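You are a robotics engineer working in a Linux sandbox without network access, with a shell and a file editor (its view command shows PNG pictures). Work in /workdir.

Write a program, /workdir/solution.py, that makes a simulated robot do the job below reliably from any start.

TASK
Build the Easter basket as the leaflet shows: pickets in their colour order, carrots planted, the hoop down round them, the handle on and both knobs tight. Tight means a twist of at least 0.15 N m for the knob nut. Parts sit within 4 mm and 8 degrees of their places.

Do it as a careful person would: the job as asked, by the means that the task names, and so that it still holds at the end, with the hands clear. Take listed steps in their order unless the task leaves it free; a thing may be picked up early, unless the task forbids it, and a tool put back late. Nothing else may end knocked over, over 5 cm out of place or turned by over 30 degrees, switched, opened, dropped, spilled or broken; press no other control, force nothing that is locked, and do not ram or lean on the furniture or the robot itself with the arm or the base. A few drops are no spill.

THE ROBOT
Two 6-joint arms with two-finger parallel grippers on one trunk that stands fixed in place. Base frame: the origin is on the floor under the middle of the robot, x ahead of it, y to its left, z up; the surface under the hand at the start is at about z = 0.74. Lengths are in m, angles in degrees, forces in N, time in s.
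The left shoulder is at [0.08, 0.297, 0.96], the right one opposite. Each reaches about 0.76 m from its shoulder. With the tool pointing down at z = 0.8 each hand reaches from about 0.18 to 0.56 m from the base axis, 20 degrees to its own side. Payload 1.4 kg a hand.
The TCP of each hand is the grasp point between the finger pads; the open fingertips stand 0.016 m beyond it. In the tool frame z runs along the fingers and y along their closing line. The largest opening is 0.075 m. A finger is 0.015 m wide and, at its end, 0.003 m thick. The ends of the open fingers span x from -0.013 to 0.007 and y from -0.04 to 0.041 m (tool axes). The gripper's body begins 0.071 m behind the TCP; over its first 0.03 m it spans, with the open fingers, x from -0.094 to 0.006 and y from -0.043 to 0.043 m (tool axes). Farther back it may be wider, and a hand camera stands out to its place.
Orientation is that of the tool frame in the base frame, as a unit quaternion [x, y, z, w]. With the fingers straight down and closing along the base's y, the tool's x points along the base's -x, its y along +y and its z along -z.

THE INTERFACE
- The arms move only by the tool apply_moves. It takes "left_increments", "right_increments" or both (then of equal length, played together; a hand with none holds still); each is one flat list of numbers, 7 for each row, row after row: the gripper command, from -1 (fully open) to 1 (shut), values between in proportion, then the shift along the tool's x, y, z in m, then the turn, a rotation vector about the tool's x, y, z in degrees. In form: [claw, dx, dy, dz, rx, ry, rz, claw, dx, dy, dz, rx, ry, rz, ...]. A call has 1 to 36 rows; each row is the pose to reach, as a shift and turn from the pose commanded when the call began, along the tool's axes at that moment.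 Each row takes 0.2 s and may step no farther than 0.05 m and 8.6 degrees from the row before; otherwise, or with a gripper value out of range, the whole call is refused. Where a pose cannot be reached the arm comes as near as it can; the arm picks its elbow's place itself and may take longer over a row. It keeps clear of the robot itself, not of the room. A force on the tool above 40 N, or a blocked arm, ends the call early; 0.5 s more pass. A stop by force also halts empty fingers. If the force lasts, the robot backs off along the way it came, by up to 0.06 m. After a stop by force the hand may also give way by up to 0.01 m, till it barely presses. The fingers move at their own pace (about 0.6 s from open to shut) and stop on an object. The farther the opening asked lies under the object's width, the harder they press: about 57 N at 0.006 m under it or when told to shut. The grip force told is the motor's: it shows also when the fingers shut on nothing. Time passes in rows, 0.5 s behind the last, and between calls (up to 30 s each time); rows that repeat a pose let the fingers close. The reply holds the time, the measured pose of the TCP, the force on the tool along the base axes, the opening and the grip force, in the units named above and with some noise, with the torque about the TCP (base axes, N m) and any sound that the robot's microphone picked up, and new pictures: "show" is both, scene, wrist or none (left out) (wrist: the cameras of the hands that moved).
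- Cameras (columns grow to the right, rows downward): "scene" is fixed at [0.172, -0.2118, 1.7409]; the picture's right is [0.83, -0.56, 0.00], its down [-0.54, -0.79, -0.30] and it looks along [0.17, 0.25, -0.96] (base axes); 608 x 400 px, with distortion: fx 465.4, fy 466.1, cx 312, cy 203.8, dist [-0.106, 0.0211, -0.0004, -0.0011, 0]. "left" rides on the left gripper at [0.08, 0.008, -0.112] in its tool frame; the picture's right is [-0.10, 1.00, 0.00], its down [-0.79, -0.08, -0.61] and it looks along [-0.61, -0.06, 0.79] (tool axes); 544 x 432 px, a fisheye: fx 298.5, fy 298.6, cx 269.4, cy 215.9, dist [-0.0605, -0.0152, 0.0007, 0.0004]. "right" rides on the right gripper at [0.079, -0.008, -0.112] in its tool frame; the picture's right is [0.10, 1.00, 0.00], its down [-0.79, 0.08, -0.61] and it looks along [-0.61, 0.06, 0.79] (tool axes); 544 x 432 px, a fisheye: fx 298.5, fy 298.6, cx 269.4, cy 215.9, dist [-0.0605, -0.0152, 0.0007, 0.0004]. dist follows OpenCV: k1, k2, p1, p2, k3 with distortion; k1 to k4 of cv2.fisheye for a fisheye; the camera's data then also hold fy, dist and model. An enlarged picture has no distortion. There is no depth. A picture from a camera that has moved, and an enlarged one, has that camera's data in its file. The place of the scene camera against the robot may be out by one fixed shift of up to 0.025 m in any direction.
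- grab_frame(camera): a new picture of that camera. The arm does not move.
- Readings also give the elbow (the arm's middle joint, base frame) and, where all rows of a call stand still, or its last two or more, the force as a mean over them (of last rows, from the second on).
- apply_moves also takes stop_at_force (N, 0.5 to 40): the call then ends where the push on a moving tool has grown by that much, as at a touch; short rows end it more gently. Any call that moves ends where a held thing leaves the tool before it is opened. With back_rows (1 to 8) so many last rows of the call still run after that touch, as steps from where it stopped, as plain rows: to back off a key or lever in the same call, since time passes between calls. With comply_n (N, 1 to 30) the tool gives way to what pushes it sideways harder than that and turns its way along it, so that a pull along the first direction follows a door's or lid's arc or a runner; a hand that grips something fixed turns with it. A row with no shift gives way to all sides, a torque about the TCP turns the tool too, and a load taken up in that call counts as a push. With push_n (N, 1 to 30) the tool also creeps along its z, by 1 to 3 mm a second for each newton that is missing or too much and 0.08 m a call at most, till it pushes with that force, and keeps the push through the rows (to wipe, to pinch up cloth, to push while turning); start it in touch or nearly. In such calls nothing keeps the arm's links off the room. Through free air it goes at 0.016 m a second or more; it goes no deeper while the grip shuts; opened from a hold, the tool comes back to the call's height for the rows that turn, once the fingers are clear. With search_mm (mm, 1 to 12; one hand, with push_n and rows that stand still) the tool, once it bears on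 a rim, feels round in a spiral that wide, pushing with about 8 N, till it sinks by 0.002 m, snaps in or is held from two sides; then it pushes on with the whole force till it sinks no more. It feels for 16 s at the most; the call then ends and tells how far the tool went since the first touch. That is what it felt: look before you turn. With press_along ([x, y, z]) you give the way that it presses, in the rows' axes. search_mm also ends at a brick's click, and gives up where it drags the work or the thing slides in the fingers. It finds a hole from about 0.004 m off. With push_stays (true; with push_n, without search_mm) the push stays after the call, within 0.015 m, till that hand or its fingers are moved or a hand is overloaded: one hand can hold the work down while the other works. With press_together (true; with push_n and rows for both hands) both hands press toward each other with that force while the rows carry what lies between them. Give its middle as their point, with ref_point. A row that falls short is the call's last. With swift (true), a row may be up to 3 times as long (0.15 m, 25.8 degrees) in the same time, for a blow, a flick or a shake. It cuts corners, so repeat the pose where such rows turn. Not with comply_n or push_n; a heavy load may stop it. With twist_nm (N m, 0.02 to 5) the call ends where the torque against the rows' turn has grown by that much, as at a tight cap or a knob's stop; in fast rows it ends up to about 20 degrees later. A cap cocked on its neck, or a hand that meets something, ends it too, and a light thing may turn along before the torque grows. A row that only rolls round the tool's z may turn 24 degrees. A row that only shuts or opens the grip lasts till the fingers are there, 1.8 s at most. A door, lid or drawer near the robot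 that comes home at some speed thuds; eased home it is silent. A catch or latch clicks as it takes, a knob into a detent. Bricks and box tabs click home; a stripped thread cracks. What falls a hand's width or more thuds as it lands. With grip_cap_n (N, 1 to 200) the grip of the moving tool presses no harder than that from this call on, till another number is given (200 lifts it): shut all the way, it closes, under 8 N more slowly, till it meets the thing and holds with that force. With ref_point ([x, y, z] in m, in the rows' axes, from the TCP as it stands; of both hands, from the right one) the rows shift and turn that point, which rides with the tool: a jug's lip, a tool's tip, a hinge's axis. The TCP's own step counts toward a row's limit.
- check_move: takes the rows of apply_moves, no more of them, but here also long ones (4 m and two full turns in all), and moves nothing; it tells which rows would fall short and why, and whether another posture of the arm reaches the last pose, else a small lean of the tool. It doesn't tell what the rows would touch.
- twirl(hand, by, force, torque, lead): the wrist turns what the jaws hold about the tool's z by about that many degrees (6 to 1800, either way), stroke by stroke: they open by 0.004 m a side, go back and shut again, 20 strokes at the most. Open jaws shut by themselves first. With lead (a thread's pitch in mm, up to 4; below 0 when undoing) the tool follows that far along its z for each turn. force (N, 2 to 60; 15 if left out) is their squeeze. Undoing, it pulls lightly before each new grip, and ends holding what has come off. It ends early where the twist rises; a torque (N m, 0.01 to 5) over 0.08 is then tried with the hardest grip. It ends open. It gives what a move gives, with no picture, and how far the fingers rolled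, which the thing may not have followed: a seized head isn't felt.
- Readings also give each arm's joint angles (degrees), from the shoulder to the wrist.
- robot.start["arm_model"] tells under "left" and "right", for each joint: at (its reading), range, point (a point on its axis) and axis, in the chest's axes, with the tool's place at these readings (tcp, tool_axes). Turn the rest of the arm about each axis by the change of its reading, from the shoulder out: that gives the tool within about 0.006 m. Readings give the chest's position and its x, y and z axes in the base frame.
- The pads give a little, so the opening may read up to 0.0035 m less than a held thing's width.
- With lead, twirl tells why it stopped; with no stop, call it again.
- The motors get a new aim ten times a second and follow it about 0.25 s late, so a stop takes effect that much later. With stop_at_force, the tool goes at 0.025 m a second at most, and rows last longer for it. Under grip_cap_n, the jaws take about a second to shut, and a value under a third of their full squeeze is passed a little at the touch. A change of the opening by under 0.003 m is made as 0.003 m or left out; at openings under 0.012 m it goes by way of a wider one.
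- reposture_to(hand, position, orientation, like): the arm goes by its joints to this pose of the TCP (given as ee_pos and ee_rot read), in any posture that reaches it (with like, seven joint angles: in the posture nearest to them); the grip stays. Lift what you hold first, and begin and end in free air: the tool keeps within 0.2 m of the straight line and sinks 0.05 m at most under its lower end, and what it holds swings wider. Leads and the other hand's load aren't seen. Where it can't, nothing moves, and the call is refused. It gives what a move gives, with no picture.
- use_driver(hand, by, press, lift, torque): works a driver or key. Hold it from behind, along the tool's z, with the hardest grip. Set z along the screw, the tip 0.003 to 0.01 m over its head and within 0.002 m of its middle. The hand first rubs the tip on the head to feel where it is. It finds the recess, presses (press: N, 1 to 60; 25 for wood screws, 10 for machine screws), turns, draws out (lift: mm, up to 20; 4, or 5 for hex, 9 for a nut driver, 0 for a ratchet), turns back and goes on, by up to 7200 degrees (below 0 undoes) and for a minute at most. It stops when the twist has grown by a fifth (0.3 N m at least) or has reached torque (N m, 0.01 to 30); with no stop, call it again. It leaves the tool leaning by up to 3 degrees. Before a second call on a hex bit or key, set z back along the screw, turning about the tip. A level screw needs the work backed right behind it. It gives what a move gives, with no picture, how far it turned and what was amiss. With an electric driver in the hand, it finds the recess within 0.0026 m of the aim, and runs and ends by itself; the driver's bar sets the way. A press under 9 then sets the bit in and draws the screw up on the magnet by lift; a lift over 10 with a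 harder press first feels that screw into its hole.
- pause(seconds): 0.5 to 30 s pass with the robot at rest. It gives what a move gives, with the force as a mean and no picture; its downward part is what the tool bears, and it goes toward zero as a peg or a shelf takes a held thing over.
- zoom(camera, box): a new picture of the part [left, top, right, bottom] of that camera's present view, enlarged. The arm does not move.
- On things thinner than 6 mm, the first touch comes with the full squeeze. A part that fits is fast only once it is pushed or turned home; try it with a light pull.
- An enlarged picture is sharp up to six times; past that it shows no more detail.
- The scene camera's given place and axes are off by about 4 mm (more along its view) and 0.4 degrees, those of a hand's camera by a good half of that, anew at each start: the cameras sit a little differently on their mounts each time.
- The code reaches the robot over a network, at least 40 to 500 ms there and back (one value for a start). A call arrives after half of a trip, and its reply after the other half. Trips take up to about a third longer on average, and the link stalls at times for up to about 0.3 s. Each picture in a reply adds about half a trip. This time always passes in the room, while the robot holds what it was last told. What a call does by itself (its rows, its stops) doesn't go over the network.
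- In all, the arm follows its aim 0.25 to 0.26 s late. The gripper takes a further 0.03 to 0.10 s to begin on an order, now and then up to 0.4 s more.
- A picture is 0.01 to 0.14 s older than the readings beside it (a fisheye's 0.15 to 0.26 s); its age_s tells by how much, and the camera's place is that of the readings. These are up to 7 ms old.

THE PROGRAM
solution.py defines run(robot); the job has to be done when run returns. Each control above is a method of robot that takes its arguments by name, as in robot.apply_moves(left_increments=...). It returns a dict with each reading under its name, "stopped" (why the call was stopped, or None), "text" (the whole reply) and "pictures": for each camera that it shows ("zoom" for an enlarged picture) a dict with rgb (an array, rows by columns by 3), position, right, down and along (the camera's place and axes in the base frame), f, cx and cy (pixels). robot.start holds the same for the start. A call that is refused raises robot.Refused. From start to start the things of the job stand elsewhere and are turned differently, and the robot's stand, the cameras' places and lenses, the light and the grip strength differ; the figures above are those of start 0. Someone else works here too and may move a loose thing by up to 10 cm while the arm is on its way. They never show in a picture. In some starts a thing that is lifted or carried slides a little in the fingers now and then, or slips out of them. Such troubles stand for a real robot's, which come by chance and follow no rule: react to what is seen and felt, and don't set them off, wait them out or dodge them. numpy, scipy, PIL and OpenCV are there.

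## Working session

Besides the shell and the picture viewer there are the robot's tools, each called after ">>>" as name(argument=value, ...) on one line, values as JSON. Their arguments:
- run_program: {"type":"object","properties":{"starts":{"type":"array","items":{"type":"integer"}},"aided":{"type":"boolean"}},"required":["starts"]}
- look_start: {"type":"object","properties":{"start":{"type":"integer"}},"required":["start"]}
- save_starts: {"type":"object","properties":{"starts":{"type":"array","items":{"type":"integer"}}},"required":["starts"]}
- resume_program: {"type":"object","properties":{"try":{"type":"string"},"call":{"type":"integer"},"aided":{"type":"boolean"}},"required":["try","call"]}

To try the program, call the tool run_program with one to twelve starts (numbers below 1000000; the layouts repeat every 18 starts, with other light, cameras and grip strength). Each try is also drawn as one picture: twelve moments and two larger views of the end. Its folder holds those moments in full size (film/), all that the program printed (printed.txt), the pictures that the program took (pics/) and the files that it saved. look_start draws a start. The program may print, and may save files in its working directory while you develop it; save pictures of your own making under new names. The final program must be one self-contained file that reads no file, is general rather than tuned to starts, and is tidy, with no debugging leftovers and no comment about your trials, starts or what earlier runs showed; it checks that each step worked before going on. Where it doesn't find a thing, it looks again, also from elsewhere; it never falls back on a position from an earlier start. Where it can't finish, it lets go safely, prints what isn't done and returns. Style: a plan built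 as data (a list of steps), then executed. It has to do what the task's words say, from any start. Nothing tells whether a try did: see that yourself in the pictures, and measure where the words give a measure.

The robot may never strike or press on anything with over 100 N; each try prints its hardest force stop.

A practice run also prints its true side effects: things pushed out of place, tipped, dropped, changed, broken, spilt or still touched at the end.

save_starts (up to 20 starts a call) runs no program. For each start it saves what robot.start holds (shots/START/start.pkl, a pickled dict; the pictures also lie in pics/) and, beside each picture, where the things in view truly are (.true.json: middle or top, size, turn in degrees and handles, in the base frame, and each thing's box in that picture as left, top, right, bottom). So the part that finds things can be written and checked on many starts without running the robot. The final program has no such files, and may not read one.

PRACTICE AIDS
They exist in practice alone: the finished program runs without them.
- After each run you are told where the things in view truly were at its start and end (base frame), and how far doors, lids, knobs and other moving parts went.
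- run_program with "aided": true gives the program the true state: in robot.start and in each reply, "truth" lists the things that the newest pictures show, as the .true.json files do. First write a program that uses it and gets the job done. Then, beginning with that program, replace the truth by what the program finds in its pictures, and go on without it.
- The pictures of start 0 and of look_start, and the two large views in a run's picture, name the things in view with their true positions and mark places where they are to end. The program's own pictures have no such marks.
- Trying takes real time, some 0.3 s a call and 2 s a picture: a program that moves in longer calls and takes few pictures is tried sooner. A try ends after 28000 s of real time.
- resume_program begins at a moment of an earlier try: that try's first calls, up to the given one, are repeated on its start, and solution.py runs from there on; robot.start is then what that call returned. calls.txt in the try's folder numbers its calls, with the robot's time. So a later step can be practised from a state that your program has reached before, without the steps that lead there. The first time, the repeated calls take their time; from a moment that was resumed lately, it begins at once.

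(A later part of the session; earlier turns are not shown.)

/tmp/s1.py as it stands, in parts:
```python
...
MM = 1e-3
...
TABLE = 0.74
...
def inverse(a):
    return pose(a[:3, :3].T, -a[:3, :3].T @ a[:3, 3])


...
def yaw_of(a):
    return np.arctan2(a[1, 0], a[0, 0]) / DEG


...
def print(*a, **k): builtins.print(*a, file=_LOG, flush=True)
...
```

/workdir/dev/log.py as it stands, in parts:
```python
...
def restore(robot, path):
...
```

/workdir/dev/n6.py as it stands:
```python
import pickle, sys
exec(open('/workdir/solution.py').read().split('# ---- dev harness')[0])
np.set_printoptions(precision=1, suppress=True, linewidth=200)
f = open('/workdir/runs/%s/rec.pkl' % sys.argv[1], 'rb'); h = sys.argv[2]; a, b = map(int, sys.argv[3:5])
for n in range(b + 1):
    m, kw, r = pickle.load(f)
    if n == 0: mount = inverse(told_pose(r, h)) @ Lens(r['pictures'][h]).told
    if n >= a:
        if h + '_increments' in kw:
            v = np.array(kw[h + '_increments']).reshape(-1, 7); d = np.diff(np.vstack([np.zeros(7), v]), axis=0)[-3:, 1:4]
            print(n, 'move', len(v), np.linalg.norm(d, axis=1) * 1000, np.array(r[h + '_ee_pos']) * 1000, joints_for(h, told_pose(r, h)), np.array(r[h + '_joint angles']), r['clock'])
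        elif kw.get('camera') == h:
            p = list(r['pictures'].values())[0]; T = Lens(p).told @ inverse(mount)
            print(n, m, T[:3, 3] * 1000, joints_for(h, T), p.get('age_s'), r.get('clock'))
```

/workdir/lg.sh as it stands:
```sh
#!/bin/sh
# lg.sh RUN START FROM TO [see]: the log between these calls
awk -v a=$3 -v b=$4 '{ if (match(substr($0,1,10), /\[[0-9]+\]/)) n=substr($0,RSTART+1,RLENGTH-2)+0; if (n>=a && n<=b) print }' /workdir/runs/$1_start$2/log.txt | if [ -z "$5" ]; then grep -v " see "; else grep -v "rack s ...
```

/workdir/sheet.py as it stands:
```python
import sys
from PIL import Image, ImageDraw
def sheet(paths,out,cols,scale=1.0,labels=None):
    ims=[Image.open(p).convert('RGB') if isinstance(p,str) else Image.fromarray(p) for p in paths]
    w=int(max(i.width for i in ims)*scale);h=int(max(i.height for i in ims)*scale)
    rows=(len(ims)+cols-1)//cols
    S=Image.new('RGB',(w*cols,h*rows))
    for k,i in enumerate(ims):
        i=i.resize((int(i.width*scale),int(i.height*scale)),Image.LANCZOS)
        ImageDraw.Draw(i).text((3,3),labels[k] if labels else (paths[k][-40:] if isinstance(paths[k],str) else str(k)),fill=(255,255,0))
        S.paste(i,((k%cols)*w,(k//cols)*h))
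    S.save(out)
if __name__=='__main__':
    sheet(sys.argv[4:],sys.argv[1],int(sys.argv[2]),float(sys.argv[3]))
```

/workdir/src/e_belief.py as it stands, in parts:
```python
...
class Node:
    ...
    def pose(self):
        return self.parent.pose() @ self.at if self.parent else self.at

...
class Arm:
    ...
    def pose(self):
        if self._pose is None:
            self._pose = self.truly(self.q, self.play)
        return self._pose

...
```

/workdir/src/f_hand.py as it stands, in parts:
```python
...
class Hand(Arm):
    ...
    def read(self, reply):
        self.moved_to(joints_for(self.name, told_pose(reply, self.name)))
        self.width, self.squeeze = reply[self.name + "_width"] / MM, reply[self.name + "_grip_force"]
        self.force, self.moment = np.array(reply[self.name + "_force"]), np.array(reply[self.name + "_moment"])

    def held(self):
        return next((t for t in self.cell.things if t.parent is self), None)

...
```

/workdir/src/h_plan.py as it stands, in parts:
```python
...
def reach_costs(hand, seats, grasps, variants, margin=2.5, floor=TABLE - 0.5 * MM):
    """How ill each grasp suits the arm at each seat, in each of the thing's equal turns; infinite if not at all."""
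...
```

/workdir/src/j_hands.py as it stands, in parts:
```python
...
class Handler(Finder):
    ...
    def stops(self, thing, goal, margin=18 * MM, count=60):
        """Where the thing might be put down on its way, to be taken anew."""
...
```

```bash
cd /workdir && python3 dev/n6.py 077_start2083 left 205 270 | cut -c1-170 | awk 'NR<14 || NR>38'; ./lg.sh 077 2087 525 560 see | cut -c1-200 | head -60
```

```text
208 move 1 [0.] [ 389.1  271.7 1014.9] [ 13.   -7.1 112.8  48.1 -49.6 -62. ] [-13.   -7.1   0.  112.9  48.   40.4 -61.9] 373.1
209 move 10 [13.9  4.6  0. ] [234.3 272.1 864.3] [  14.7  -15.5  147.6   52.7  -39.  -102.4] [ -14.7  -15.6    0.   147.8   52.6   50.9 -102.3] 375.8
210 grab_frame [233.7 272.5 864.2] [  14.8  -15.5  147.6   52.9  -38.9 -102.6] 0.215 None
211 move 2 [5.2 4.1] [238.7 264.5 865.7] [ 11.3 -17.5 148.3  49.9 -38.6 -98.3] [-11.2 -17.4   0.  148.3  49.9  51.5 -98.3] 377.5
212 grab_frame [238.1 265.1 865.7] [ 11.3 -17.4 148.3  50.2 -38.4 -98.5] 0.242 None
213 move 9 [4. 4. 4.] [240.6 240.3 838.9] [  3.  -15.2 154.1  35.7 -38.5 -88. ] [ -3.  -15.3   0.  154.2  35.6  51.5 -88. ] 380.6
214 zoom [240.1 241.1 839. ] [  3.2 -15.3 154.1  36.  -38.4 -88.3] 0.239 None
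215 move 5 [3.2 3.5 3.5] [241.  227.7 827. ] [ -1.1 -13.4 156.5  28.4 -38.3 -82.9] [  1.  -13.3   0.  156.5  28.5  51.7 -83.1] 382.5
216 zoom [240.5 228.4 826.7] [ -0.9 -13.3 156.5  28.7 -38.3 -83.2] 0.214 None
217 move 2 [6.1 1.2] [241.6 230.3 827.2] [  0.7 -12.7 156.2  29.3 -39.4 -85. ] [ -0.6 -12.7   0.  156.1  29.4  50.6 -84.9] 383.9
218 move 1 [0.] [241.9 230.9 828. ] [  1.1 -12.7 156.1  29.7 -39.7 -85.4] [ -1.1 -12.7   0.  156.   29.7  50.3 -85.4] 385.4
219 move 9 [2.9 2.9 2.9] [243.4 230.6 854.6] [  1.  -17.7 152.1  38.4 -39.7 -85. ] [ -1.  -17.7   0.  152.   38.4  50.3 -85.1] 387.9
220 grab_frame [242.9 231.2 854.7] [  1.1 -17.7 152.   38.7 -39.6 -85.4] 0.226 None
246 move 5 [2.7 2.7 2.7] [461.6 139.3 861.2] [-20.2  16.1 124.4  -4.9  -6.1  -7. ] [ 20.2  16.    0.  124.3  -4.8  83.8  -7. ] 426.0
247 zoom [460.4 139.5 861.3] [-20.1  15.9 124.5  -4.7  -6.3  -7.1] 0.228 None
248 move 8 [1.6 1.6 1.6] [463.3 138.4 851.7] [-19.1  16.8 137.5 -31.6  -8.6  -5.8] [ 19.1  16.8   0.  137.5 -31.5  81.4  -5.8] 428.7
249 move 4 [2.7 2.7 2.7] [463.5 140.1 863.4] [-19.   14.4 136.3 -27.4  -8.3  -6. ] [ 19.1  14.4   0.  136.4 -27.5  81.7  -6. ] 430.2
250 move 5 [3.2 3.2 3.2] [464.  139.1 851.2] [-19.   17.  137.4 -31.7  -8.6  -5.9] [ 19.   17.    0.  137.5 -31.8  81.4  -5.9] 431.9
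251 move 4 [3.  2.9 2.9] [463.2 140.3 863.4] [-19.   14.3 136.5 -27.7  -8.4  -5.9] [ 19.   14.3   0.  136.7 -27.8  81.7  -5.9] 433.4
252 move 5 [3.3 3.2 3.2] [462.  140.1 850.8] [-19.1  16.6 137.8 -31.4  -8.4  -5.7] [ 19.1  16.7   0.  137.7 -31.3  81.7  -5.7] 435.1
253 move 6 [2.7 2.7 2.7] [462.7 139.1 867.8] [-19.3  13.5 136.1 -26.1  -8.   -6. ] [ 19.3  13.5   0.  136.1 -26.3  81.9  -6. ] 436.9
254 zoom [461.4 139.6 867.3] [-19.2  13.3 136.4 -26.2  -8.3  -6.1] 0.229 None
255 move 7 [2.3 2.3 2.3] [462.8 137.5 854.4] [-18.6  20.5 145.9 -54.6 -10.   -4.6] [ 18.6  20.4   0.  145.9 -54.6  79.9  -4.6] 439.4
256 move 4 [2.8 2.8 2.8] [462.8 139.1 867.6] [-18.3  16.7 145.2 -49.6 -10.3  -4.8] [ 18.4  16.7   0.  145.2 -49.6  79.8  -4.8] 440.9
257 move 5 [3.4 3.6 3.4] [462.6 139.5 854.2] [-18.5  20.4 146.2 -54.9  -9.8  -4.8] [ 18.4  20.4   0.  146.2 -54.8  80.   -4.7] 442.5
258 move 4 [2.7 2.8 2.7] [462.2 136.9 867.5] [-18.7  16.9 145.2 -50.  -10.1  -4.8] [ 18.6  16.8   0.  145.3 -50.   79.8  -4.8] 444.0
259 move 5 [3.4 3.4 3.5] [462.  138.  853.5] [-18.6  20.4 146.  -54.5 -10.   -4.8] [ 18.6  20.5   0.  146.1 -54.6  80.   -4.8] 445.7
260 move 6 [2. 2. 2.] [469.6 132.9 852. ] [-19.   22.9 144.8 -57.3  -9.7  -4.4] [ 19.   23.    0.  144.8 -57.3  80.2  -4.4] 447.8
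261 zoom [468.1 133.2 851.3] [-18.9  22.9 145.1 -57.4 -10.   -4.4] 0.228 None
262 grab_frame [468.1 133.2 851.3] [-18.9  22.9 145.1 -57.4 -10.   -4.4] 0.229 None
263 move 5 [1.9 1.9 1.9] [468.7 132.3 851.5] [-19.1  25.1 146.5 -63.9  -9.8  -4.7] [ 19.1  25.    0.  146.5 -63.7  80.3  -4.7] 450.5
264 zoom [467.5 132.7 851. ] [-19.1  24.9 146.7 -63.8  -9.9  -4.7] 0.211 None
265 move 4 [4.6 4.7 6.9] [474.9 130.1 847.8] [-18.9  29.4 146.3 -71.1 -10.3  -4.7] [ 18.9  29.4   0.  146.2 -71.1  79.7  -4.6] 476.5
266 move 1 [15.9] [475.4 129.5 849.4] [-18.9  29.3 146.2 -71.2 -10.4  -4.6] [ 18.9  29.3   0.  146.2 -71.1  79.6  -4.7] 477.5
267 move 1 [0.] [475.2 129.  849.4] [-19.   29.3 146.2 -71.2 -10.3  -4.6] [ 19.   29.2   0.  146.2 -71.1  79.7  -4.7] 478.5
268 move 1 [0.] [475.4 128.8 849.4] [-19.   29.3 146.1 -71.1 -10.3  -4.6] [ 19.   29.2   0.  146.2 -71.1  79.7  -4.7] 479.6
269 move 11 [4.9 4.8 7.6] [431.8 155.7 864.9] [-16.7  19.  157.8 -72.  -12.3  -5.5] [ 16.7  19.    0.  157.8 -72.   77.7  -5.5] 482.4
270 move 29 [17.1 19.7  0. ] [ 266.4  462.3 1002.1] [36.7  2.7 96.1 75.9  0.6 -6.3] [-36.7   2.8   0.   96.1  75.9  90.7  -6.3] 489.1
 [525] see l handle share 0.94/0.99 n 209 moved [0.8 0. 0.6 0.2 0.2 -0.1]
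 [525] see l hoop share 0.90/0.96 n 323 moved [0.5 -0.5 0.1 0. -0. 0.]
 [525] see l pink picket share 1.00/1.00 n 17 moved [-0.2 0.2 -0. -0.1 -0.1 0.]
 [525] see l yellow picket share 0.93/0.93 n 45 moved [0.1 -0.2 0. -0.3 -0.3 -0.1]
 [525] see l blue picket share 1.00/1.00 n 39 moved [-0.1 0. 0. 0. 0. 0.1]
 [525] see l carrot share 0.91/0.91 n 56 moved [0.2 0.3 0.3 0.2 -1. 0.]
 [525] see l carrot share 0.90/0.90 n 54 moved [-0.6 0.4 0.1 0.5 0.2 -0.]
 [525] see l carrot share 0.91/0.91 n 48 moved [-0.4 -0.1 0.4 0.3 1.5 0.]
 [525] see l lilac picket share 0.97/0.97 n 60 moved [0.2 -0.2 -0.1 -0.1 -0.1 0.]
 [525] see l blue picket share 0.72/0.72 n 86 moved [-1.6 0.8 0.5 0.8 0.9 0.7]
 [525] see l blue picket share 0.78/0.78 n 85 moved [-2. 1. 0.2 1.5 1. 2.5]
 [525] see l yellow picket share 0.95/0.95 n 57 moved [-0.3 0. 0.2 0.1 0. 0.]
 [525] see l pink picket share 1.00/1.00 n 35 moved [0.2 -0.1 0.1 0.1 -0. -0.1]
 worst [1.8 1.2 1.6 3.9 2.3] carrots [np.float64(0.4), np.float64(0.5), np.float64(0.3)] 
CHECKPOINT 525 fitted 13 real 886
== TAKE right knob nut tilt 5 [0.301 -0.122 0.74]
[526] t984 l travel [0.25 0.45 1.] err [1.4 -1.8 1.5 -0.2 -0.3 -0.1] F [-1.4 -0.8 -1.6] w 74.9 0.0
[527] t985 r grip 41 F [0.6 0.2 1.] w 41.0 0.0
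[528] t990 r travel [0.304 -0.124 0.794] err [-0.3 -0.8 -0.3 0.4 -0.2 0.5] F [-1.1 0.4 1.6] w 41.0 0.2
 [529] see r base share 1.00/1.00 n 71 moved [0.7 0.1 1. -0.1 -0.1 -0.1]
 [529] see r knob nut share 0.00/0.00 n 82 moved [-0. 0. 0. 0. 0. -0.]
 [529] see r knob nut share 0.00/0.00 n 82 moved [-1.4 1.2 0. 0. 0. 0.]
 [529] see r base share 1.00/1.00 n 71 moved [0.7 0.1 1. -0.1 -0.1 -0.1]
[531] t993 r grip 41 F [-0.2 -0.3 -0.3] w 41.0 0.1
[532] t995 r glide z88.4 err [0.3 0.1 -0.2 0.1 0. -0.] F [-0.7 0.4 -2.8] w 41.0 0.1
Trying again: the knob nut is not where it was.
== LOCATE knob nut [0.301 -0.122 0.751]
[533] t997 r glide z152.4 err [0.2 1.3 -0.9 0.1 -0. -0.2] F [0.2 -0.5 -2.3] w 41.0 0.0
[534] t999 r glide z215.7 err [-1. -0.9 0.6 -0.2 -0. -0.1] F [-1.1 0.2 -2.7] w 41.0 0.1
 [535] see r base share 0.92/0.92 n 91 moved [0.7 0. -0.9 0.2 -0.3 0.]
 [535] see r base share 0.92/0.92 n 91 moved [0.7 0. -0.9 0.2 -0.3 0.]
 [535] see r knob nut share 0.99/0.99 n 73 moved [6.2 -4.4 0.5 -4.9 -0.5 0.1]
 [535] see r knob nut share 0.13/0.13 n 78 moved [-1.6 -3. -0.5 2.5 -3.6 -0.]
 [535] see r knob nut share 0.10/0.10 n 78 moved [0.4 -2.3 -2.7 5.4 5. -0.2]
 [535] see r knob nut share 0.09/0.09 n 71 moved [0.6 -2.8 0.9 9.6 4.7 -0.3]
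 [535] see r knob nut share 0.07/0.07 n 74 moved [-0.3 -3.1 9.2 8.8 0.8 0.2]
[537] t1009 r travel [0.25 -0.45 1.] err [0.2 0.9 -1.2 -0.3 -0.6 -0.5] F [0.4 -1. 0.6] w 41.0 0.1
 [538] see s base share 0.98/0.98 n 150 moved [-0.6 0.4 0.5 0.2 0.1 0.]
 [538] see s knob nut share 0.92/0.92 n 73 moved [11.6 -0. 2.2 -2.7 6.7 -0.1]
 [538] see s knob nut share 0.06/0.06 n 78 moved [1.6 -0.2 -0.4 -2.4 9.8 0.6]
 [538] see s knob nut share 0.07/0.07 n 78 moved [0.1 1.5 -7. 1.3 14.9 1.2]
 [538] see s knob nut share 0.08/0.08 n 78 moved [0.9 1.4 -0.3 -8.3 0.9 -0.1]
 [538] see s knob nut share 0.07/0.07 n 78 moved [1.5 -0. -7.3 -6.1 -0.8 0.]
[539] t1012 r travel [0.3 -0.23 0.97] err [1.8 -1.4 0.3 0.2 -0.1 -0.] F [-0.4 -0.8 1.7] w 74.9 0.1
 [540] see r base share 0.95/0.95 n 167 moved [0.5 -0.4 0.9 -0.1 -0.1 -0.]
 [540] see r base share 0.95/0.95 n 167 moved [0.5 -0.4 0.9 -0.1 -0.1 -0.]
 [540] see r knob nut share 0.97/0.97 n 72 moved [-0.1 -1.8 0.7 0.5 -0. 0.]
 found at [0.283 -0.178 0.754] lean 90 low 0.1
CHECKPOINT 540 fitted 13 real 919
== TAKE right knob nut tilt 40 [0.625 -0.008 0.739]
[541] t1044 r grip 41 F [-1.5 0.4 0.4] w 41.0 0.1
[542] t1049 r travel [0.604 -0.029 0.785] err [1.6 -1.4 1.9 0.2 -0. 0.1] F [-3.7 -2. -0.2] w 41.0 0.1
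 [543] see r knob nut share 0.96/0.96 n 69 moved [-0.6 0.9 -1.6 -0. 0.1 0.1]
[544] t1050 r glide z45.1 err [1. -0.1 -1.7 0. 0.1 -0.] F [3. 1.9 0.8] w 41.0 0.1
 [545] see r knob nut share 0.95/0.95 n 77 moved [0.1 0.5 -0.3 0. 0. 0.]
[546] t1052 r glide z32.1 err [0.6 0.3 -0. 0.3 0.3 -0.1] F [-1.7 -1.6 0.2] w 41.0 0.0
 [547] see r knob nut share 0.94/0.94 n 77 moved [-1.1 1.1 -0.4 0. 0. 0.1]
[548] t1055 r glide z18.3 err [-1.5 -0.2 -0.2 -0. 0. 0.1] F [-5.4 -2.4 0.4] w 41.0 0.0
 [549] see r knob nut share 0.91/0.92 n 75 moved [-0.5 0.4 -0.1 0. -0. -0.1]
[550] t1056 r glide z18.3 err [-1. -0.1 -0.6 -0.1 0.1 0.1] F [-3.2 -1.3 0.8] w 41.0 0.0
```

```bash
cd /workdir && ./lg.sh 077 2083 216 266 see | grep -v "see . \(pink\|blue\|yellow\|lilac\|hoop\|handle\|knob\|picket\|carrot rack\)" | cut -c1-150 | head -90; ls runs/077_start2083/ov | awk -F. '$1>215 && $1<270' | tr '\n' ' '
```

```text
 [216] see l carrot share 0.86/0.94 n 93 moved [0.5 -0.1 0.4 -0.1 0.8 -0.]
[217] t384 l glide z82.7 err [0.6 -0.5 -0. 0.1 -0.1 0.1] F [-2.2 -1.6 -0.1] w 31.4 0.0
[218] t385 l grip 10 F [-0.5 -0.4 0.4] w 13.3 19.1
[219] t388 l glide z109.3 err [1.2 0.6 0.7 -0.2 0. -0.1] F [0.4 -1.5 -0.9] w 13.3 18.7
 [220] see l base share 0.82/0.93 n 335 moved [1.2 -0.2 -0.6 -0.1 0.1 -0.2]
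 [221] see l carrot share 0.95/0.98 n 75 moved [-2.4 0.5 1.1 0.4 1.8 -0.]
== LOWER left carrot base [0.457 0.138 0.747]
[222] t393 l travel [0.452 0.142 0.852] err [-0.2 2.6 1. -0. 0. -0.2] F [0.1 0.2 1.8] w 13.3 18.5
 [223] see l base share 0.90/0.91 n 404 moved [0. -2.4 -1.7 -0.2 -0.1 -0.1]
 [223] see l base share 0.90/0.91 n 404 moved [0. -2.4 -1.7 -0.2 -0.1 -0.1]
 [223] see l carrot share 0.89/0.89 n 76 moved [-0.2 -0.6 0.2 -0.3 0.3 -0.]
== NO WITNESS
[224] t395 l glide z108.6 err [-1. 0.9 -1.2 0.1 0.1 -0.3] F [1.1 0. 1.6] w 13.3 18.4
 [225] see l base share 0.90/0.91 n 119 moved [0.9 -0.1 0.7 0.1 -0. -0.2]
 [225] see l carrot share 0.81/0.88 n 48 moved [-1.2 0.3 0.4 0.2 0.8 -0.]
 [225] see l carrot share 0.82/0.85 n 46 moved [-6.4 0.5 4.6 0.2 2.6 -0.8]
[226] t397 l glide z87.5 err [1.7 -0.3 8.2 -0.2 -0.5 0.1] F [-2. 1. 5.8] w 13.3 19.0
 BLOCKED 1 [-0.2 2.5 0.] aim [-0.1 0.1 0.]
[227] t399 l glide z108.5 err [0.4 -0.3 -0.2 0. 0.1 -0.] F [0.7 0.4 -2.2] w 13.3 18.2
 [228] see l base share 0.90/0.91 n 120 moved [0.9 -0.2 0.8 0. -0. -0.1]
 [228] see l carrot share 0.77/0.87 n 46 moved [-4.4 -0.1 0.4 -0.1 3. -0.]
 [228] see l carrot share 0.80/0.84 n 46 moved [-9.7 0.1 4.6 -0.2 4.8 -1.]
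[229] t401 l glide z87.8 err [2.5 -0.9 7.1 -0.2 -0.7 -0.1] F [-1.9 0.4 5.5] w 13.3 18.7
 BLOCKED 2 [0.3 3.2 0.] aim [0. -0.2 -0.]
[230] t402 l glide z103.8 err [0.3 -1. -0.5 0.3 -0.2 0.2] F [0.7 -0.1 -1.9] w 13.3 18.9
[231] t404 l glide z87.8 err [2.8 -1.7 7.3 -0. -1.1 0.1] F [-1.3 1.7 3.3] w 13.3 19.5
 BLOCKED 3 [1.1 3.6 -0.] aim [-0. -0.2 -0.]
[232] t406 l glide z108.8 err [1. -0.1 -0.2 -0.3 -0.1 0.2] F [-0.9 -0.4 -1.9] w 13.3 18.4
 [233] see l base share 0.92/0.92 n 119 moved [0.6 -0.6 0.3 0. 0. -0.1]
 [233] see l carrot share 0.68/0.84 n 46 moved [-5.5 -0.2 3.3 -0.2 4.8 -0.]
 [233] see l carrot share 0.78/0.82 n 46 moved [-12.9 0.1 5.7 -0.2 6.4 -1.2]
[234] t408 l glide z88.0 err [3.1 -1.6 6.8 -0.1 -0.7 0.1] F [-0.6 0.1 5.8] w 13.3 19.1
 BLOCKED 4 [0.3 2.9 0.] aim [0. -0.2 0.]
[235] t409 l glide z104.0 err [0.6 -1.4 -0.1 0.3 -0.1 0.2] F [-1.2 0. -2.3] w 13.3 18.5
[236] t411 l glide z88.0 err [3.3 -1.3 6.9 -0. -1. 0.2] F [-1. -0.1 4.6] w 13.3 18.9
 BLOCKED 5 [-0. 3.1 -0.] aim [-0.1 -0.1 0.]
[237] t412 l glide z104.0 err [1.6 0.2 0.5 -0.2 -0.6 0.] F [0.3 -0.3 -1.7] w 13.3 18.6
[238] t414 l glide z88.0 err [3.4 -1.4 6.9 -0.1 -1.2 0.1] F [-1.6 0.6 4.5] w 13.3 18.3
 BLOCKED 6 [-0. 3.2 -0.] aim [0.1 -0.1 0.]
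[239] t416 l glide z109.0 err [0.8 0. -0.5 -0.1 -0.2 0.] F [-0.1 -1.1 -1.9] w 13.3 18.9
 [240] see l base share 0.92/0.93 n 119 moved [-0.5 -0.2 0.1 -0. 0.1 0.1]
 [240] see l carrot share 0.52/0.60 n 50 moved [0.3 0.4 -0.5 0.6 -0.8 -0.]
 [240] see l carrot share 0.72/0.79 n 40 moved [8. 0.8 4.5 -1.1 -0.3 1.3]
[241] t418 l glide z85.9 err [5.2 -2.7 8.9 -0.2 -1.3 0.1] F [-4.2 1.5 3.4] w 13.3 18.6
 BLOCKED 7 [0.8 5. 0.] aim [0.1 -0.1 0.]
[242] t420 l glide z101.9 err [0.7 -1.8 0.2 0.5 -0.3 0.3] F [-1.4 0.2 -1.8] w 13.3 18.1
[243] t421 l glide z85.9 err [3.8 -1.8 8.7 -0.1 -1.5 -0.1] F [-1.5 0.2 4.8] w 13.3 19.1
 BLOCKED 8 [0.4 3.2 0.] aim [0.1 -0.1 0.]
[244] t423 l glide z101.9 err [0.6 0.9 0.1 -0.3 0.1 0.] F [-0.2 -1.3 -3.1] w 13.3 18.7
[245] t424 l glide z85.9 err [4.3 -2.7 8. 0.1 -1.5 0.1] F [-5.5 1.6 6.1] w 13.3 18.4
 BLOCKED 9 [1.1 3.5 -0.] aim [0.1 -0.1 0.]
[246] t426 l glide z106.9 err [1.3 -0.5 -1.2 -0.1 -0.3 0.3] F [0.4 0. -1.9] w 13.3 18.3
 [247] see l base share 0.88/0.91 n 114 moved [-0.6 -0.2 0.2 -0.1 0. 0.1]
 [247] see l carrot share 0.60/0.83 n 54 moved [5.9 0.1 -7.9 0.2 -7.5 -0.]
 [247] see l carrot share 0.74/0.76 n 54 moved [-31.9 0.2 7.2 0.2 15.5 0.2]
[248] t429 l glide z87.6 err [2.2 -2.1 5.3 0.2 -0.9 0.2] F [-1.8 1.3 3.2] w 13.3 18.8
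 BLOCKED 10 [0.3 0.1 -0.] aim [-0.7 0.2 0.]
[249] t430 l glide z103.6 err [1.1 -1.2 -0.1 -0. -0.2 0.2] F [-0.2 -0.7 -2.1] w 13.3 19.3
[250] t432 l glide z87.6 err [2.4 -2.2 4.8 0.1 -0.9 0.2] F [-1.1 0.1 5.1] w 13.3 18.9
 BLOCKED 11 [-0.6 0.6 -0.] aim [-0.4 -0.6 0.]
[251] t433 l glide z103.6 err [1.9 -0.9 -0.1 -0. -0.3 0.1] F [0.3 -1.4 -2.6] w 13.3 18.7
[252] t435 l glide z87.6 err [1.4 -0.8 4.5 -0.1 -0.6 -0.] F [-0.4 0.3 4.1] w 13.3 18.8
 BLOCKED 12 [-1.4 -2.1 0.] aim [-0.4 -0.6 0.]
[253] t437 l glide z108.6 err [2. 0.8 -0.6 -0.3 -0.1 0.1] F [1.4 -0.9 -1.9] w 13.3 18.8
 [254] see l base share 0.86/0.88 n 112 moved [0.5 -0.1 -0. -0.1 0. -0.1]
 [254] see l carrot share 0.55/0.62 n 60 moved [7.5 -0.7 -4.3 0.1 -14.3 0.]
 [254] see l carrot share 0.70/0.72 n 54 moved [-30.4 -0.4 7.7 0. 16.6 0.]
[255] t439 l glide z87.2 err [1.8 -2.4 5. 0.2 -0.9 0.1] F [-0.3 0.2 4.6] w 13.3 19.0
 BLOCKED 13 [0.5 -0.4 -0.] aim [-0.6 -0.6 0.]
[256] t441 l glide z103.2 err [1. -1.2 1.1 0.2 -0.3 0.1] F [-0.8 0.1 -2.5] w 13.3 18.8
[257] t442 l glide z87.2 err [1.8 -0.3 4.8 -0.2 -1. 0.1] F [-1.8 1.3 2.5] w 13.3 18.6
 BLOCKED 14 [-2.3 -0.9 0.] aim [-0.7 -0.6 0.]
[258] t444 l glide z103.2 err [1.4 -0.6 1. 0.1 -0.4 0.] F [0.9 -0.6 -2.4] w 13.3 19.1
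[259] t446 l glide z87.2 err [1.4 -0.5 4.1 -0. -0.7 0.1] F [-1.9 1.6 4.6] w 13.3 19.2
[260] t448 l glide z80.2 err [6.2 -2.2 8.9 -0.2 -2.1 0.1] F [-3.2 0.2 0.4] w 13.3 19.1
 [261] see l base share 0.81/0.84 n 123 moved [-0. -0.7 -1.5 -0.4 0.1 0.]
 [261] see l base share 0.81/0.83 n 123 moved [-0. -0.7 -1.5 -0.3 0.1 0.]
 [261] see l carrot share 0.62/0.67 n 65 moved [-25.8 0.3 7.7 0.4 18.1 0.]
 [261] see l carrot share 0.64/0.64 n 51 moved [16.7 0.1 2.6 0.6 -16.1 -0.1]
 [262] see l base share 0.81/0.83 n 401 moved [-0.1 0.1 -0.3 -0.2 -0.1 -0.2]
 [262] see l base share 0.81/0.83 n 401 moved [-0.1 0.1 -0.3 -0.2 -0.1 -0.2]
 [262] see l base share 0.81/0.84 n 401 moved [-0.3 0.1 -0.3 -0.2 -0.1 -0.6]
 [262] see l carrot share 0.79/0.84 n 72 moved [7.8 -2.4 -10.7 -1.3 -0.6 0.2]
 [262] see l carrot share 0.83/0.86 n 74 moved [-3.6 -1.7 -7.5 -1.1 2.5 -0.]
[263] t450 l glide z80.8 err [4.3 -2.2 8.8 0. -1.7 0.1] F [0.1 0.5 3.7] w 13.3 19.5
 [264] see l base share 0.74/0.78 n 126 moved [0.1 -0.5 -0.9 -0. 0.1 0.1]
 [264] see l base share 0.75/0.78 n 126 moved [0. -0.6 -0.9 -0. 0.1 0.1]
 [264] see l carrot share 0.83/0.87 n 61 moved [-25.9 1.2 10.6 1.3 26.8 -0.1]
 [264] see l carrot share 0.75/0.76 n 69 moved [-47.3 1.9 16. 1.6 31.2 1.5]
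Trying again: out of reach.
216.jpg 220.jpg 221.jpg 223.jpg 225.jpg 228.jpg 233.jpg 240.jpg 247.jpg 254.jpg 261.jpg 262.jpg 264.jpg 
```

```bash
cd /workdir && R=runs/077_start2083/ov; python3 sheet.py v/a.png 4 0.7 $R/221.jpg $R/223.jpg $R/225.jpg $R/228.jpg $R/240.jpg $R/247.jpg $R/254.jpg $R/262.jpg; R=runs/077_start2087/ov;  python3 sheet.py v/b.png 3 0.9 $R/535.jpg $R/538.jpg $R/540.jpg
```

```text
(no output)
```

View /workdir/v/a.png

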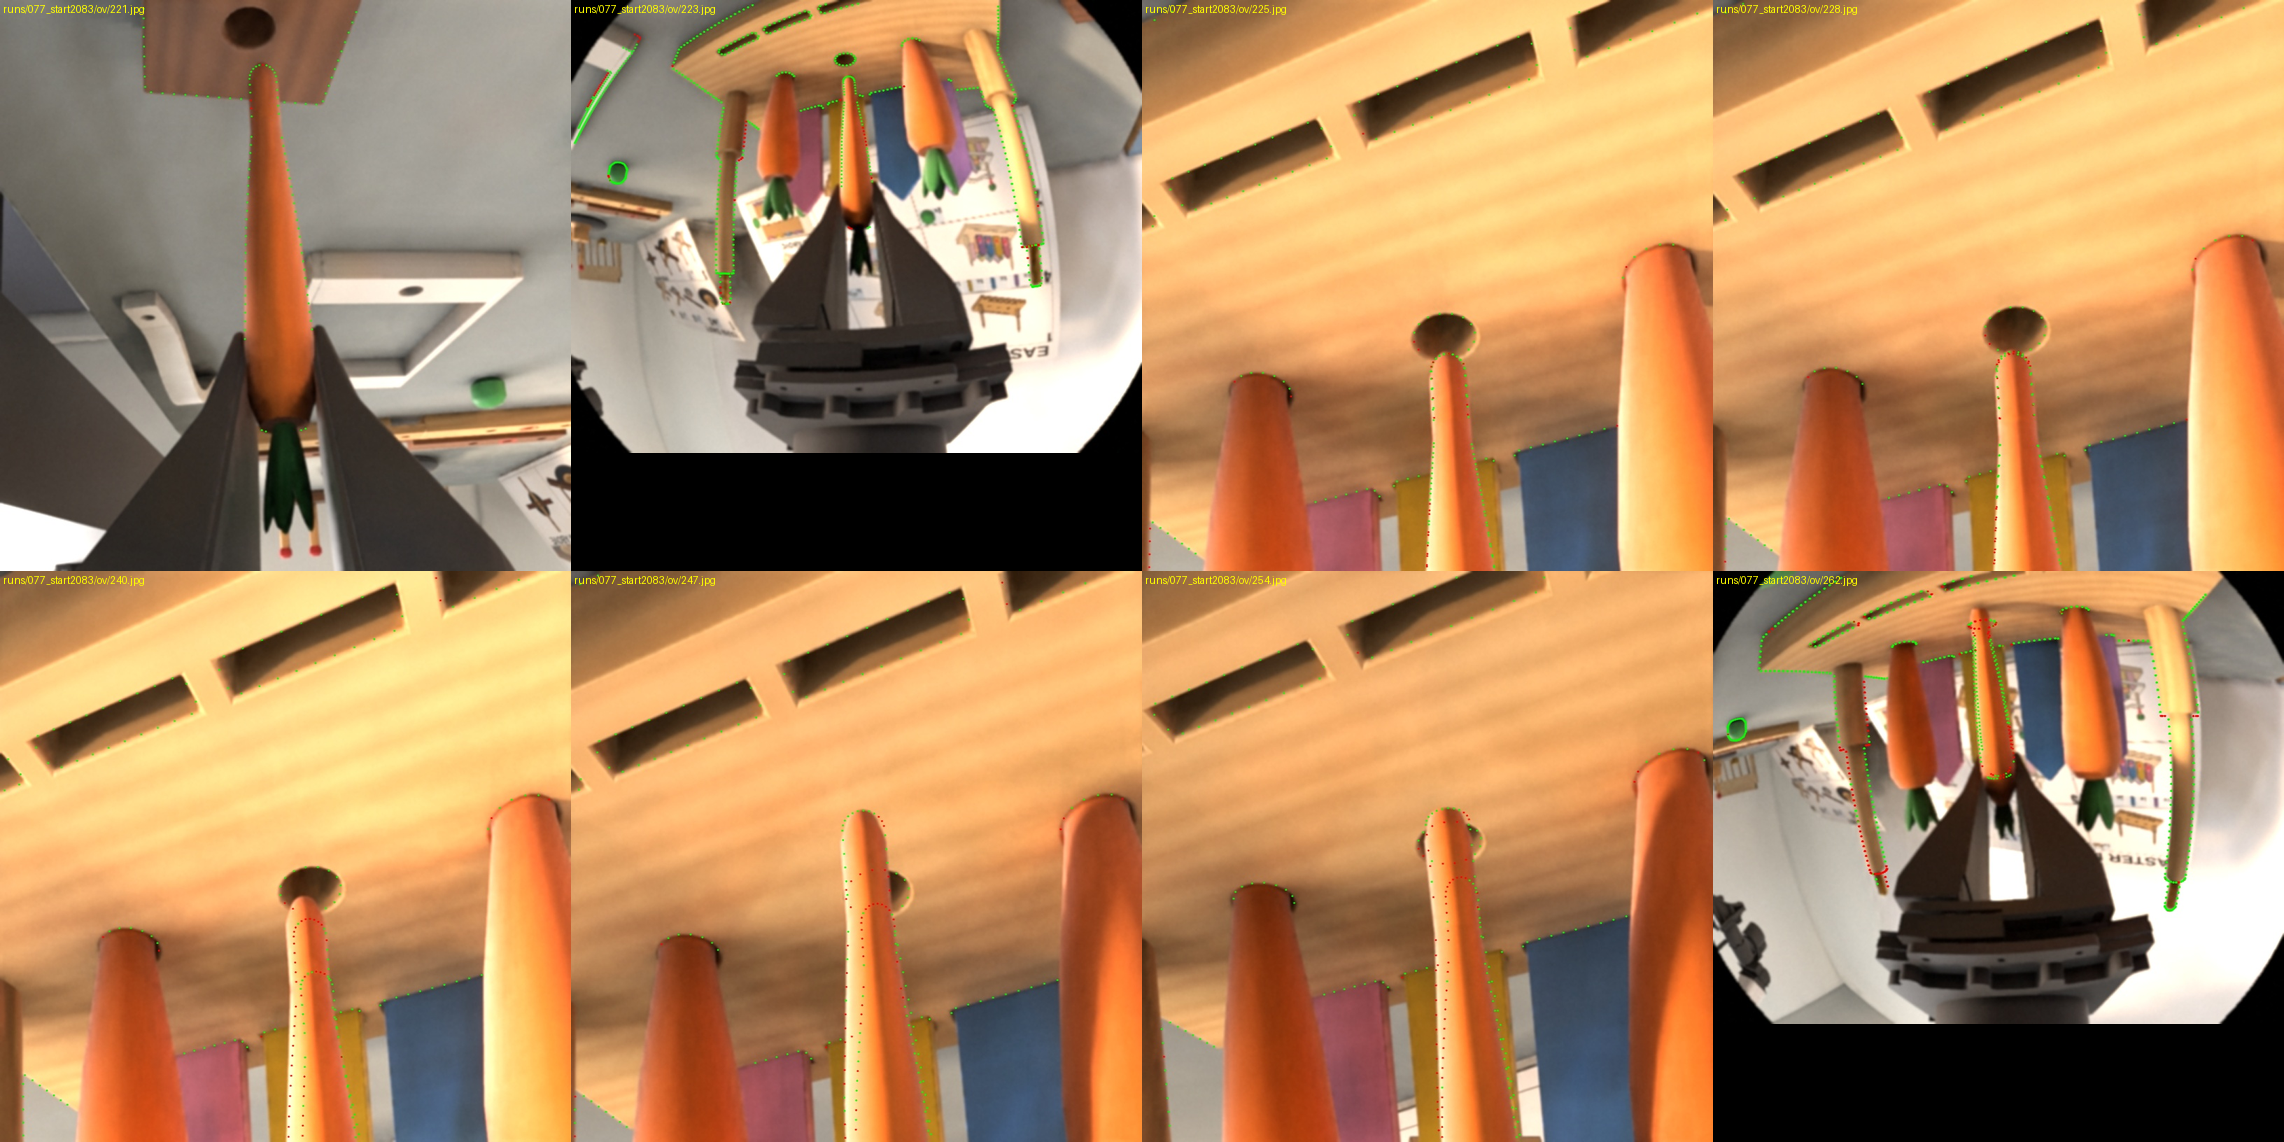

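View /workdir/v/b.png

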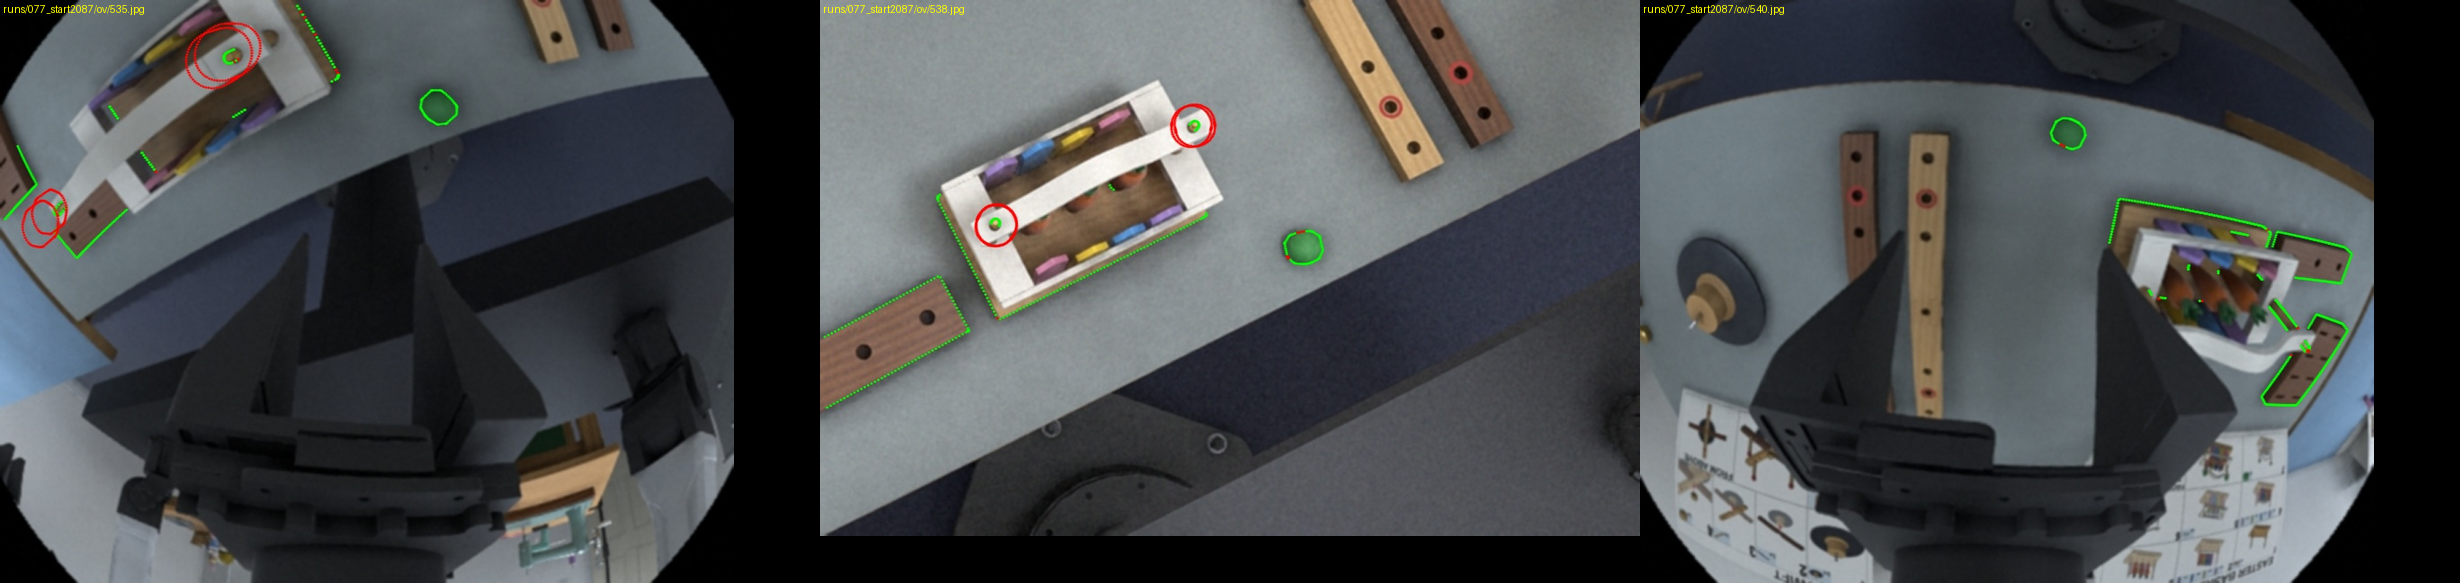

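```bash
cd /workdir && cat > dev/r2.py <<'E'
import sys, time
exec(open('/workdir/dev/q2.py').read().split('def why')[0])
job=restore(R,'/workdir/runs/077_start2083/cp/264.pkl')
h=job.hands[0]; th=h.held()
P(th.name, th.pose().round(3), 'grasp', inverse(th.at).round(3), h.q.round(1), h.pose().round(3))
seats=job.stops(th,None,18*MM,60)
P(len(seats), [bool(s.host) for s in seats].count(True))
g=copy.copy(h.grasp); g.at=inverse(th.at); g.cost=0
c=reach_costs(h,seats,[g],th.kind.variants,0,TABLE-4*MM)
P(np.isfinite(c).any((1,2)).sum(), c.min((1,2))[:8])
c=reach_costs(h,seats,[g],th.kind.variants,0,-1)
P(np.isfinite(c).any((1,2)).sum(), c.min((1,2))[:8])
job=restore(R,'/workdir/runs/077_start2083/cp/206.pkl')
P('base',job.base.pose()[:3,3],yaw_of(job.base.pose()))
E
python3 dev/r2.py; grep -c "NO WITNESS" runs/07[4-7]*/printed.txt | grep -v ":0"; for r in runs/07[0-7]*; do awk -v r=$r '/== LOWER/{name=$4; nw=0} /NO WITNESS/{nw=1; print r, name}' $r/printed.txt; done | awk '{print $2}' | sort | uniq -c; cat runs/07[0-7]*/printed.txt | grep "== LOWER" | awk '{print $4}' | sort | uniq -c
```

```text
carrot [[ 0.845  0.512  0.153  0.444]
 [-0.502  0.859 -0.099  0.147]
 [-0.182  0.007  0.983  0.759]
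 [ 0.     0.     0.     1.   ]] grasp [[-0.214 -0.011  0.977  0.007]
 [ 0.016  1.     0.014 -0.   ]
 [-0.977  0.019 -0.214  0.073]
 [ 0.     0.     0.     1.   ]] [-19.1  24.9 146.7 -63.8  -9.9  -4.7] [[-0.322  0.506  0.8    0.461]
 [ 0.218  0.862 -0.457  0.136]
 [-0.921  0.027 -0.388  0.829]
 [ 0.     0.     0.     1.   ]]
64 4
1 [  inf   inf   inf 0.164   inf   inf   inf   inf]
44 [  inf   inf   inf 0.164 0.014 0.001   inf   inf]
base [0.457 0.138 0.741] -105.24863690448883
```

```bash
cd /workdir && cat lg.sh; ls runs/077_start2083 | head -20; cat > dev/r3.py <<'E'
import glob,re,collections
rows=collections.defaultdict(list)
for d in sorted(glob.glob('/workdir/runs/07[0-7]_*'))+sorted(glob.glob('/workdir/runs/06[0-9]_*')):
    try: L=open(d+'/log.txt').read().split('\n')
    except: continue
    cur=None
    for l in L:
        if l.startswith('== LOWER'):
            w=l.split('[')[0].split(); cur=[d[14:],'picket' if 'picket' in w[3:5] and w[3]!='carrot' else w[3],w[-1],False,0]; rows[cur[1]].append(cur)
        elif l.startswith('== TAKE'): cur=None
        elif cur and 'NO WITNESS' in l and cur[4]==0 and not cur[-1]=='x': cur[3]=True
        elif cur and l.startswith(' BLOCKED'): cur[4]+=1
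        elif l.startswith('CHECKPOINT'): cur=None
for k,v in rows.items():
    for nw in (False,True):
        b=[r[4] for r in v if r[3]==nw and r[2]!='None']
        if b: print(k,'no witness' if nw else 'witness',len(b),sorted(collections.Counter(b).items()))
print([r for r in rows['carrot'] if r[3]])
E
python3 dev/r3.py
```

```text
#!/bin/sh
# lg.sh RUN START FROM TO [see]: the log between these calls
awk -v a=$3 -v b=$4 '{ if (match(substr($0,1,10), /\[[0-9]+\]/)) n=substr($0,RSTART+1,RLENGTH-2)+0; if (n>=a && n<=b) print }' /workdir/runs/$1_start$2/log.txt | if [ -z "$5" ]; then grep -v " see "; else grep -v "rack share"; fi | sed 's/  */ /g; s/ M \[[^]]*\]//; s/\[ /[/g; s/ \]/]/g' | cut -c1-140
calls.txt
cp
film
film.png
log.txt
ov
pics
printed.txt
rec.pkl
solution.py
picket witness 305 [(0, 305)]
picket no witness 119 [(0, 119)]
carrot witness 83 [(0, 83)]
carrot no witness 64 [(0, 64)]
hoop witness 30 [(0, 30)]
hoop no witness 9 [(0, 9)]
handle witness 39 [(0, 39)]
knob witness 70 [(0, 70)]
[['071_start2034', 'carrot', 'base', True, 0], ['071_start2034', 'carrot', 'base', True, 0], ['071_start2036', 'carrot', 'base', True, 0], ['071_start2036', 'carrot', 'base', True, 0], ['071_start2039', 'carrot', 'base', True, 0], ['071_start2039', 'carrot', 'base', True, 0], ['071_start2039', 'carrot', 'base', True, 0], ['071_start2040', 'carrot', 'base', True, 0], ['071_start2040', 'carrot', 'base', True, 0], ['071_start2041', 'carrot', 'base', True, 0], ['071_start2041', 'carrot', 'base', True, 0], ['071_start2044', 'carrot', 'base', True, 0], ['071_start2044', 'carrot', 'base', True, 0], ['072_start2043', 'carrot', 'base', True, 0], ['072_start2043', 'carrot', 'base', True, 0], ['072_start2045', 'carrot', 'base', True, 0], ['072_start2046', 'carrot', 'base', True, 0], ['072_start2048',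 'carrot', 'base', True, 0], ['072_start2048', 'carrot', 'base', True, 0], ['072_start2049', 'carrot', 'base', True, 0], ['072_start2049', 'carrot', 'base', True, 0], ['072_start2054', 'carrot', 'base', True, 0], ['072_start2054', 'carrot', 'base', True, 0], ['075_start2053', 'carrot', 'base', True, 0], ['075_start2055', 'carrot', 'base', True, 0], ['075_start2055', 'carrot', 'base', True, 0], ['075_start2056', 'carrot', 'base', True, 0], ['075_start2063', 'carrot', 'base', True, 0], ['075_start2068', 'carrot', 'base', True, 0], ['075_start2068', 'carrot', 'base', True, 0], ['075_start2068', 'carrot', 'base', True, 0], ['075_start2069', 'carrot', 'base', True, 0], ['076_start2074', 'carrot', 'base', True, 0], ['076_start2076', 'carrot', 'base', True, 0], ['076_start2079', 'carrot', 'base', True, 0], ['076_start2081', 'carrot', 'base', True, 0], ['076_start2086', 'carrot', 'base', True, 0], ['077_start2073', 'carrot', 'base', True, 0], ['077_start2073', 'carrot', 'base', True, 0], ['077_start2083', 'carrot', 'base', True, 0], ['077_start2087', 'carrot', 'base', True, 0], ['077_start2097', 'carrot', 'base', True, 0], ['060_start1030', 'carrot', 'base', True, 0], ['060_start1030', 'carrot', 'base', True, 0], ['060_start1031', 'carrot', 'base', True, 0], ['060_start1031', 'carrot', 'base', True, 0], ['060_start1035', 'carrot', 'base', True, 0], ['060_start1035', 'carrot', 'base', True, 0], ['060_start1043', 'carrot', 'base', True, 0], ['060_start1043', 'carrot', 'base', True, 0], ['064_start1037', 'carrot', 'base', True, 0], ['064_start1037', 'carrot', 'base', True, 0], ['064_start1040', 'carrot', 'base', True, 0], ['064_start1040', 'carrot', 'base', True, 0], ['066_start2018', 'carrot', 'base', True, 0], ['066_start2018', 'carrot', 'base', True, 0], ['066_start2019', 'carrot',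 'base', True, 0], ['066_start2019', 'carrot', 'base', True, 0], ['066_start2019', 'carrot', 'base', True, 0], ['066_start2019', 'carrot', 'base', True, 0], ['066_start2021', 'carrot', 'base', True, 0], ['066_start2021', 'carrot', 'base', True, 0], ['066_start2024', 'carrot', 'base', True, 0], ['066_start2024', 'carrot', 'base', True, 0]]
```

```bash
cd /workdir && sed -i "s/l.startswith(' BLOCKED')/'BLOCKED' in l/; s/^print(\[r for r in rows\['carrot'\] if r\[3\]\])/print([(r[0],r[3],r[4]) for r in rows['carrot'] if r[4]>3])/" dev/r3.py && python3 dev/r3.py
```

```text
picket witness 313 [(0, 191), (1, 75), (2, 15), (3, 18), (4, 3), (5, 2), (6, 3), (7, 1), (12, 2), (20, 3)]
picket no witness 111 [(0, 73), (1, 22), (2, 8), (3, 2), (4, 2), (20, 4)]
carrot witness 85 [(0, 77), (1, 7), (2, 1)]
carrot no witness 62 [(0, 55), (1, 2), (2, 2), (7, 1), (10, 1), (14, 1)]
hoop witness 31 [(0, 23), (1, 7), (2, 1)]
hoop no witness 8 [(0, 8)]
handle witness 39 [(0, 31), (1, 4), (2, 2), (3, 1), (19, 1)]
knob witness 70 [(0, 65), (1, 4), (2, 1)]
[('075_start2068', True, 7), ('077_start2083', True, 14), ('066_start2019', True, 10)]
```

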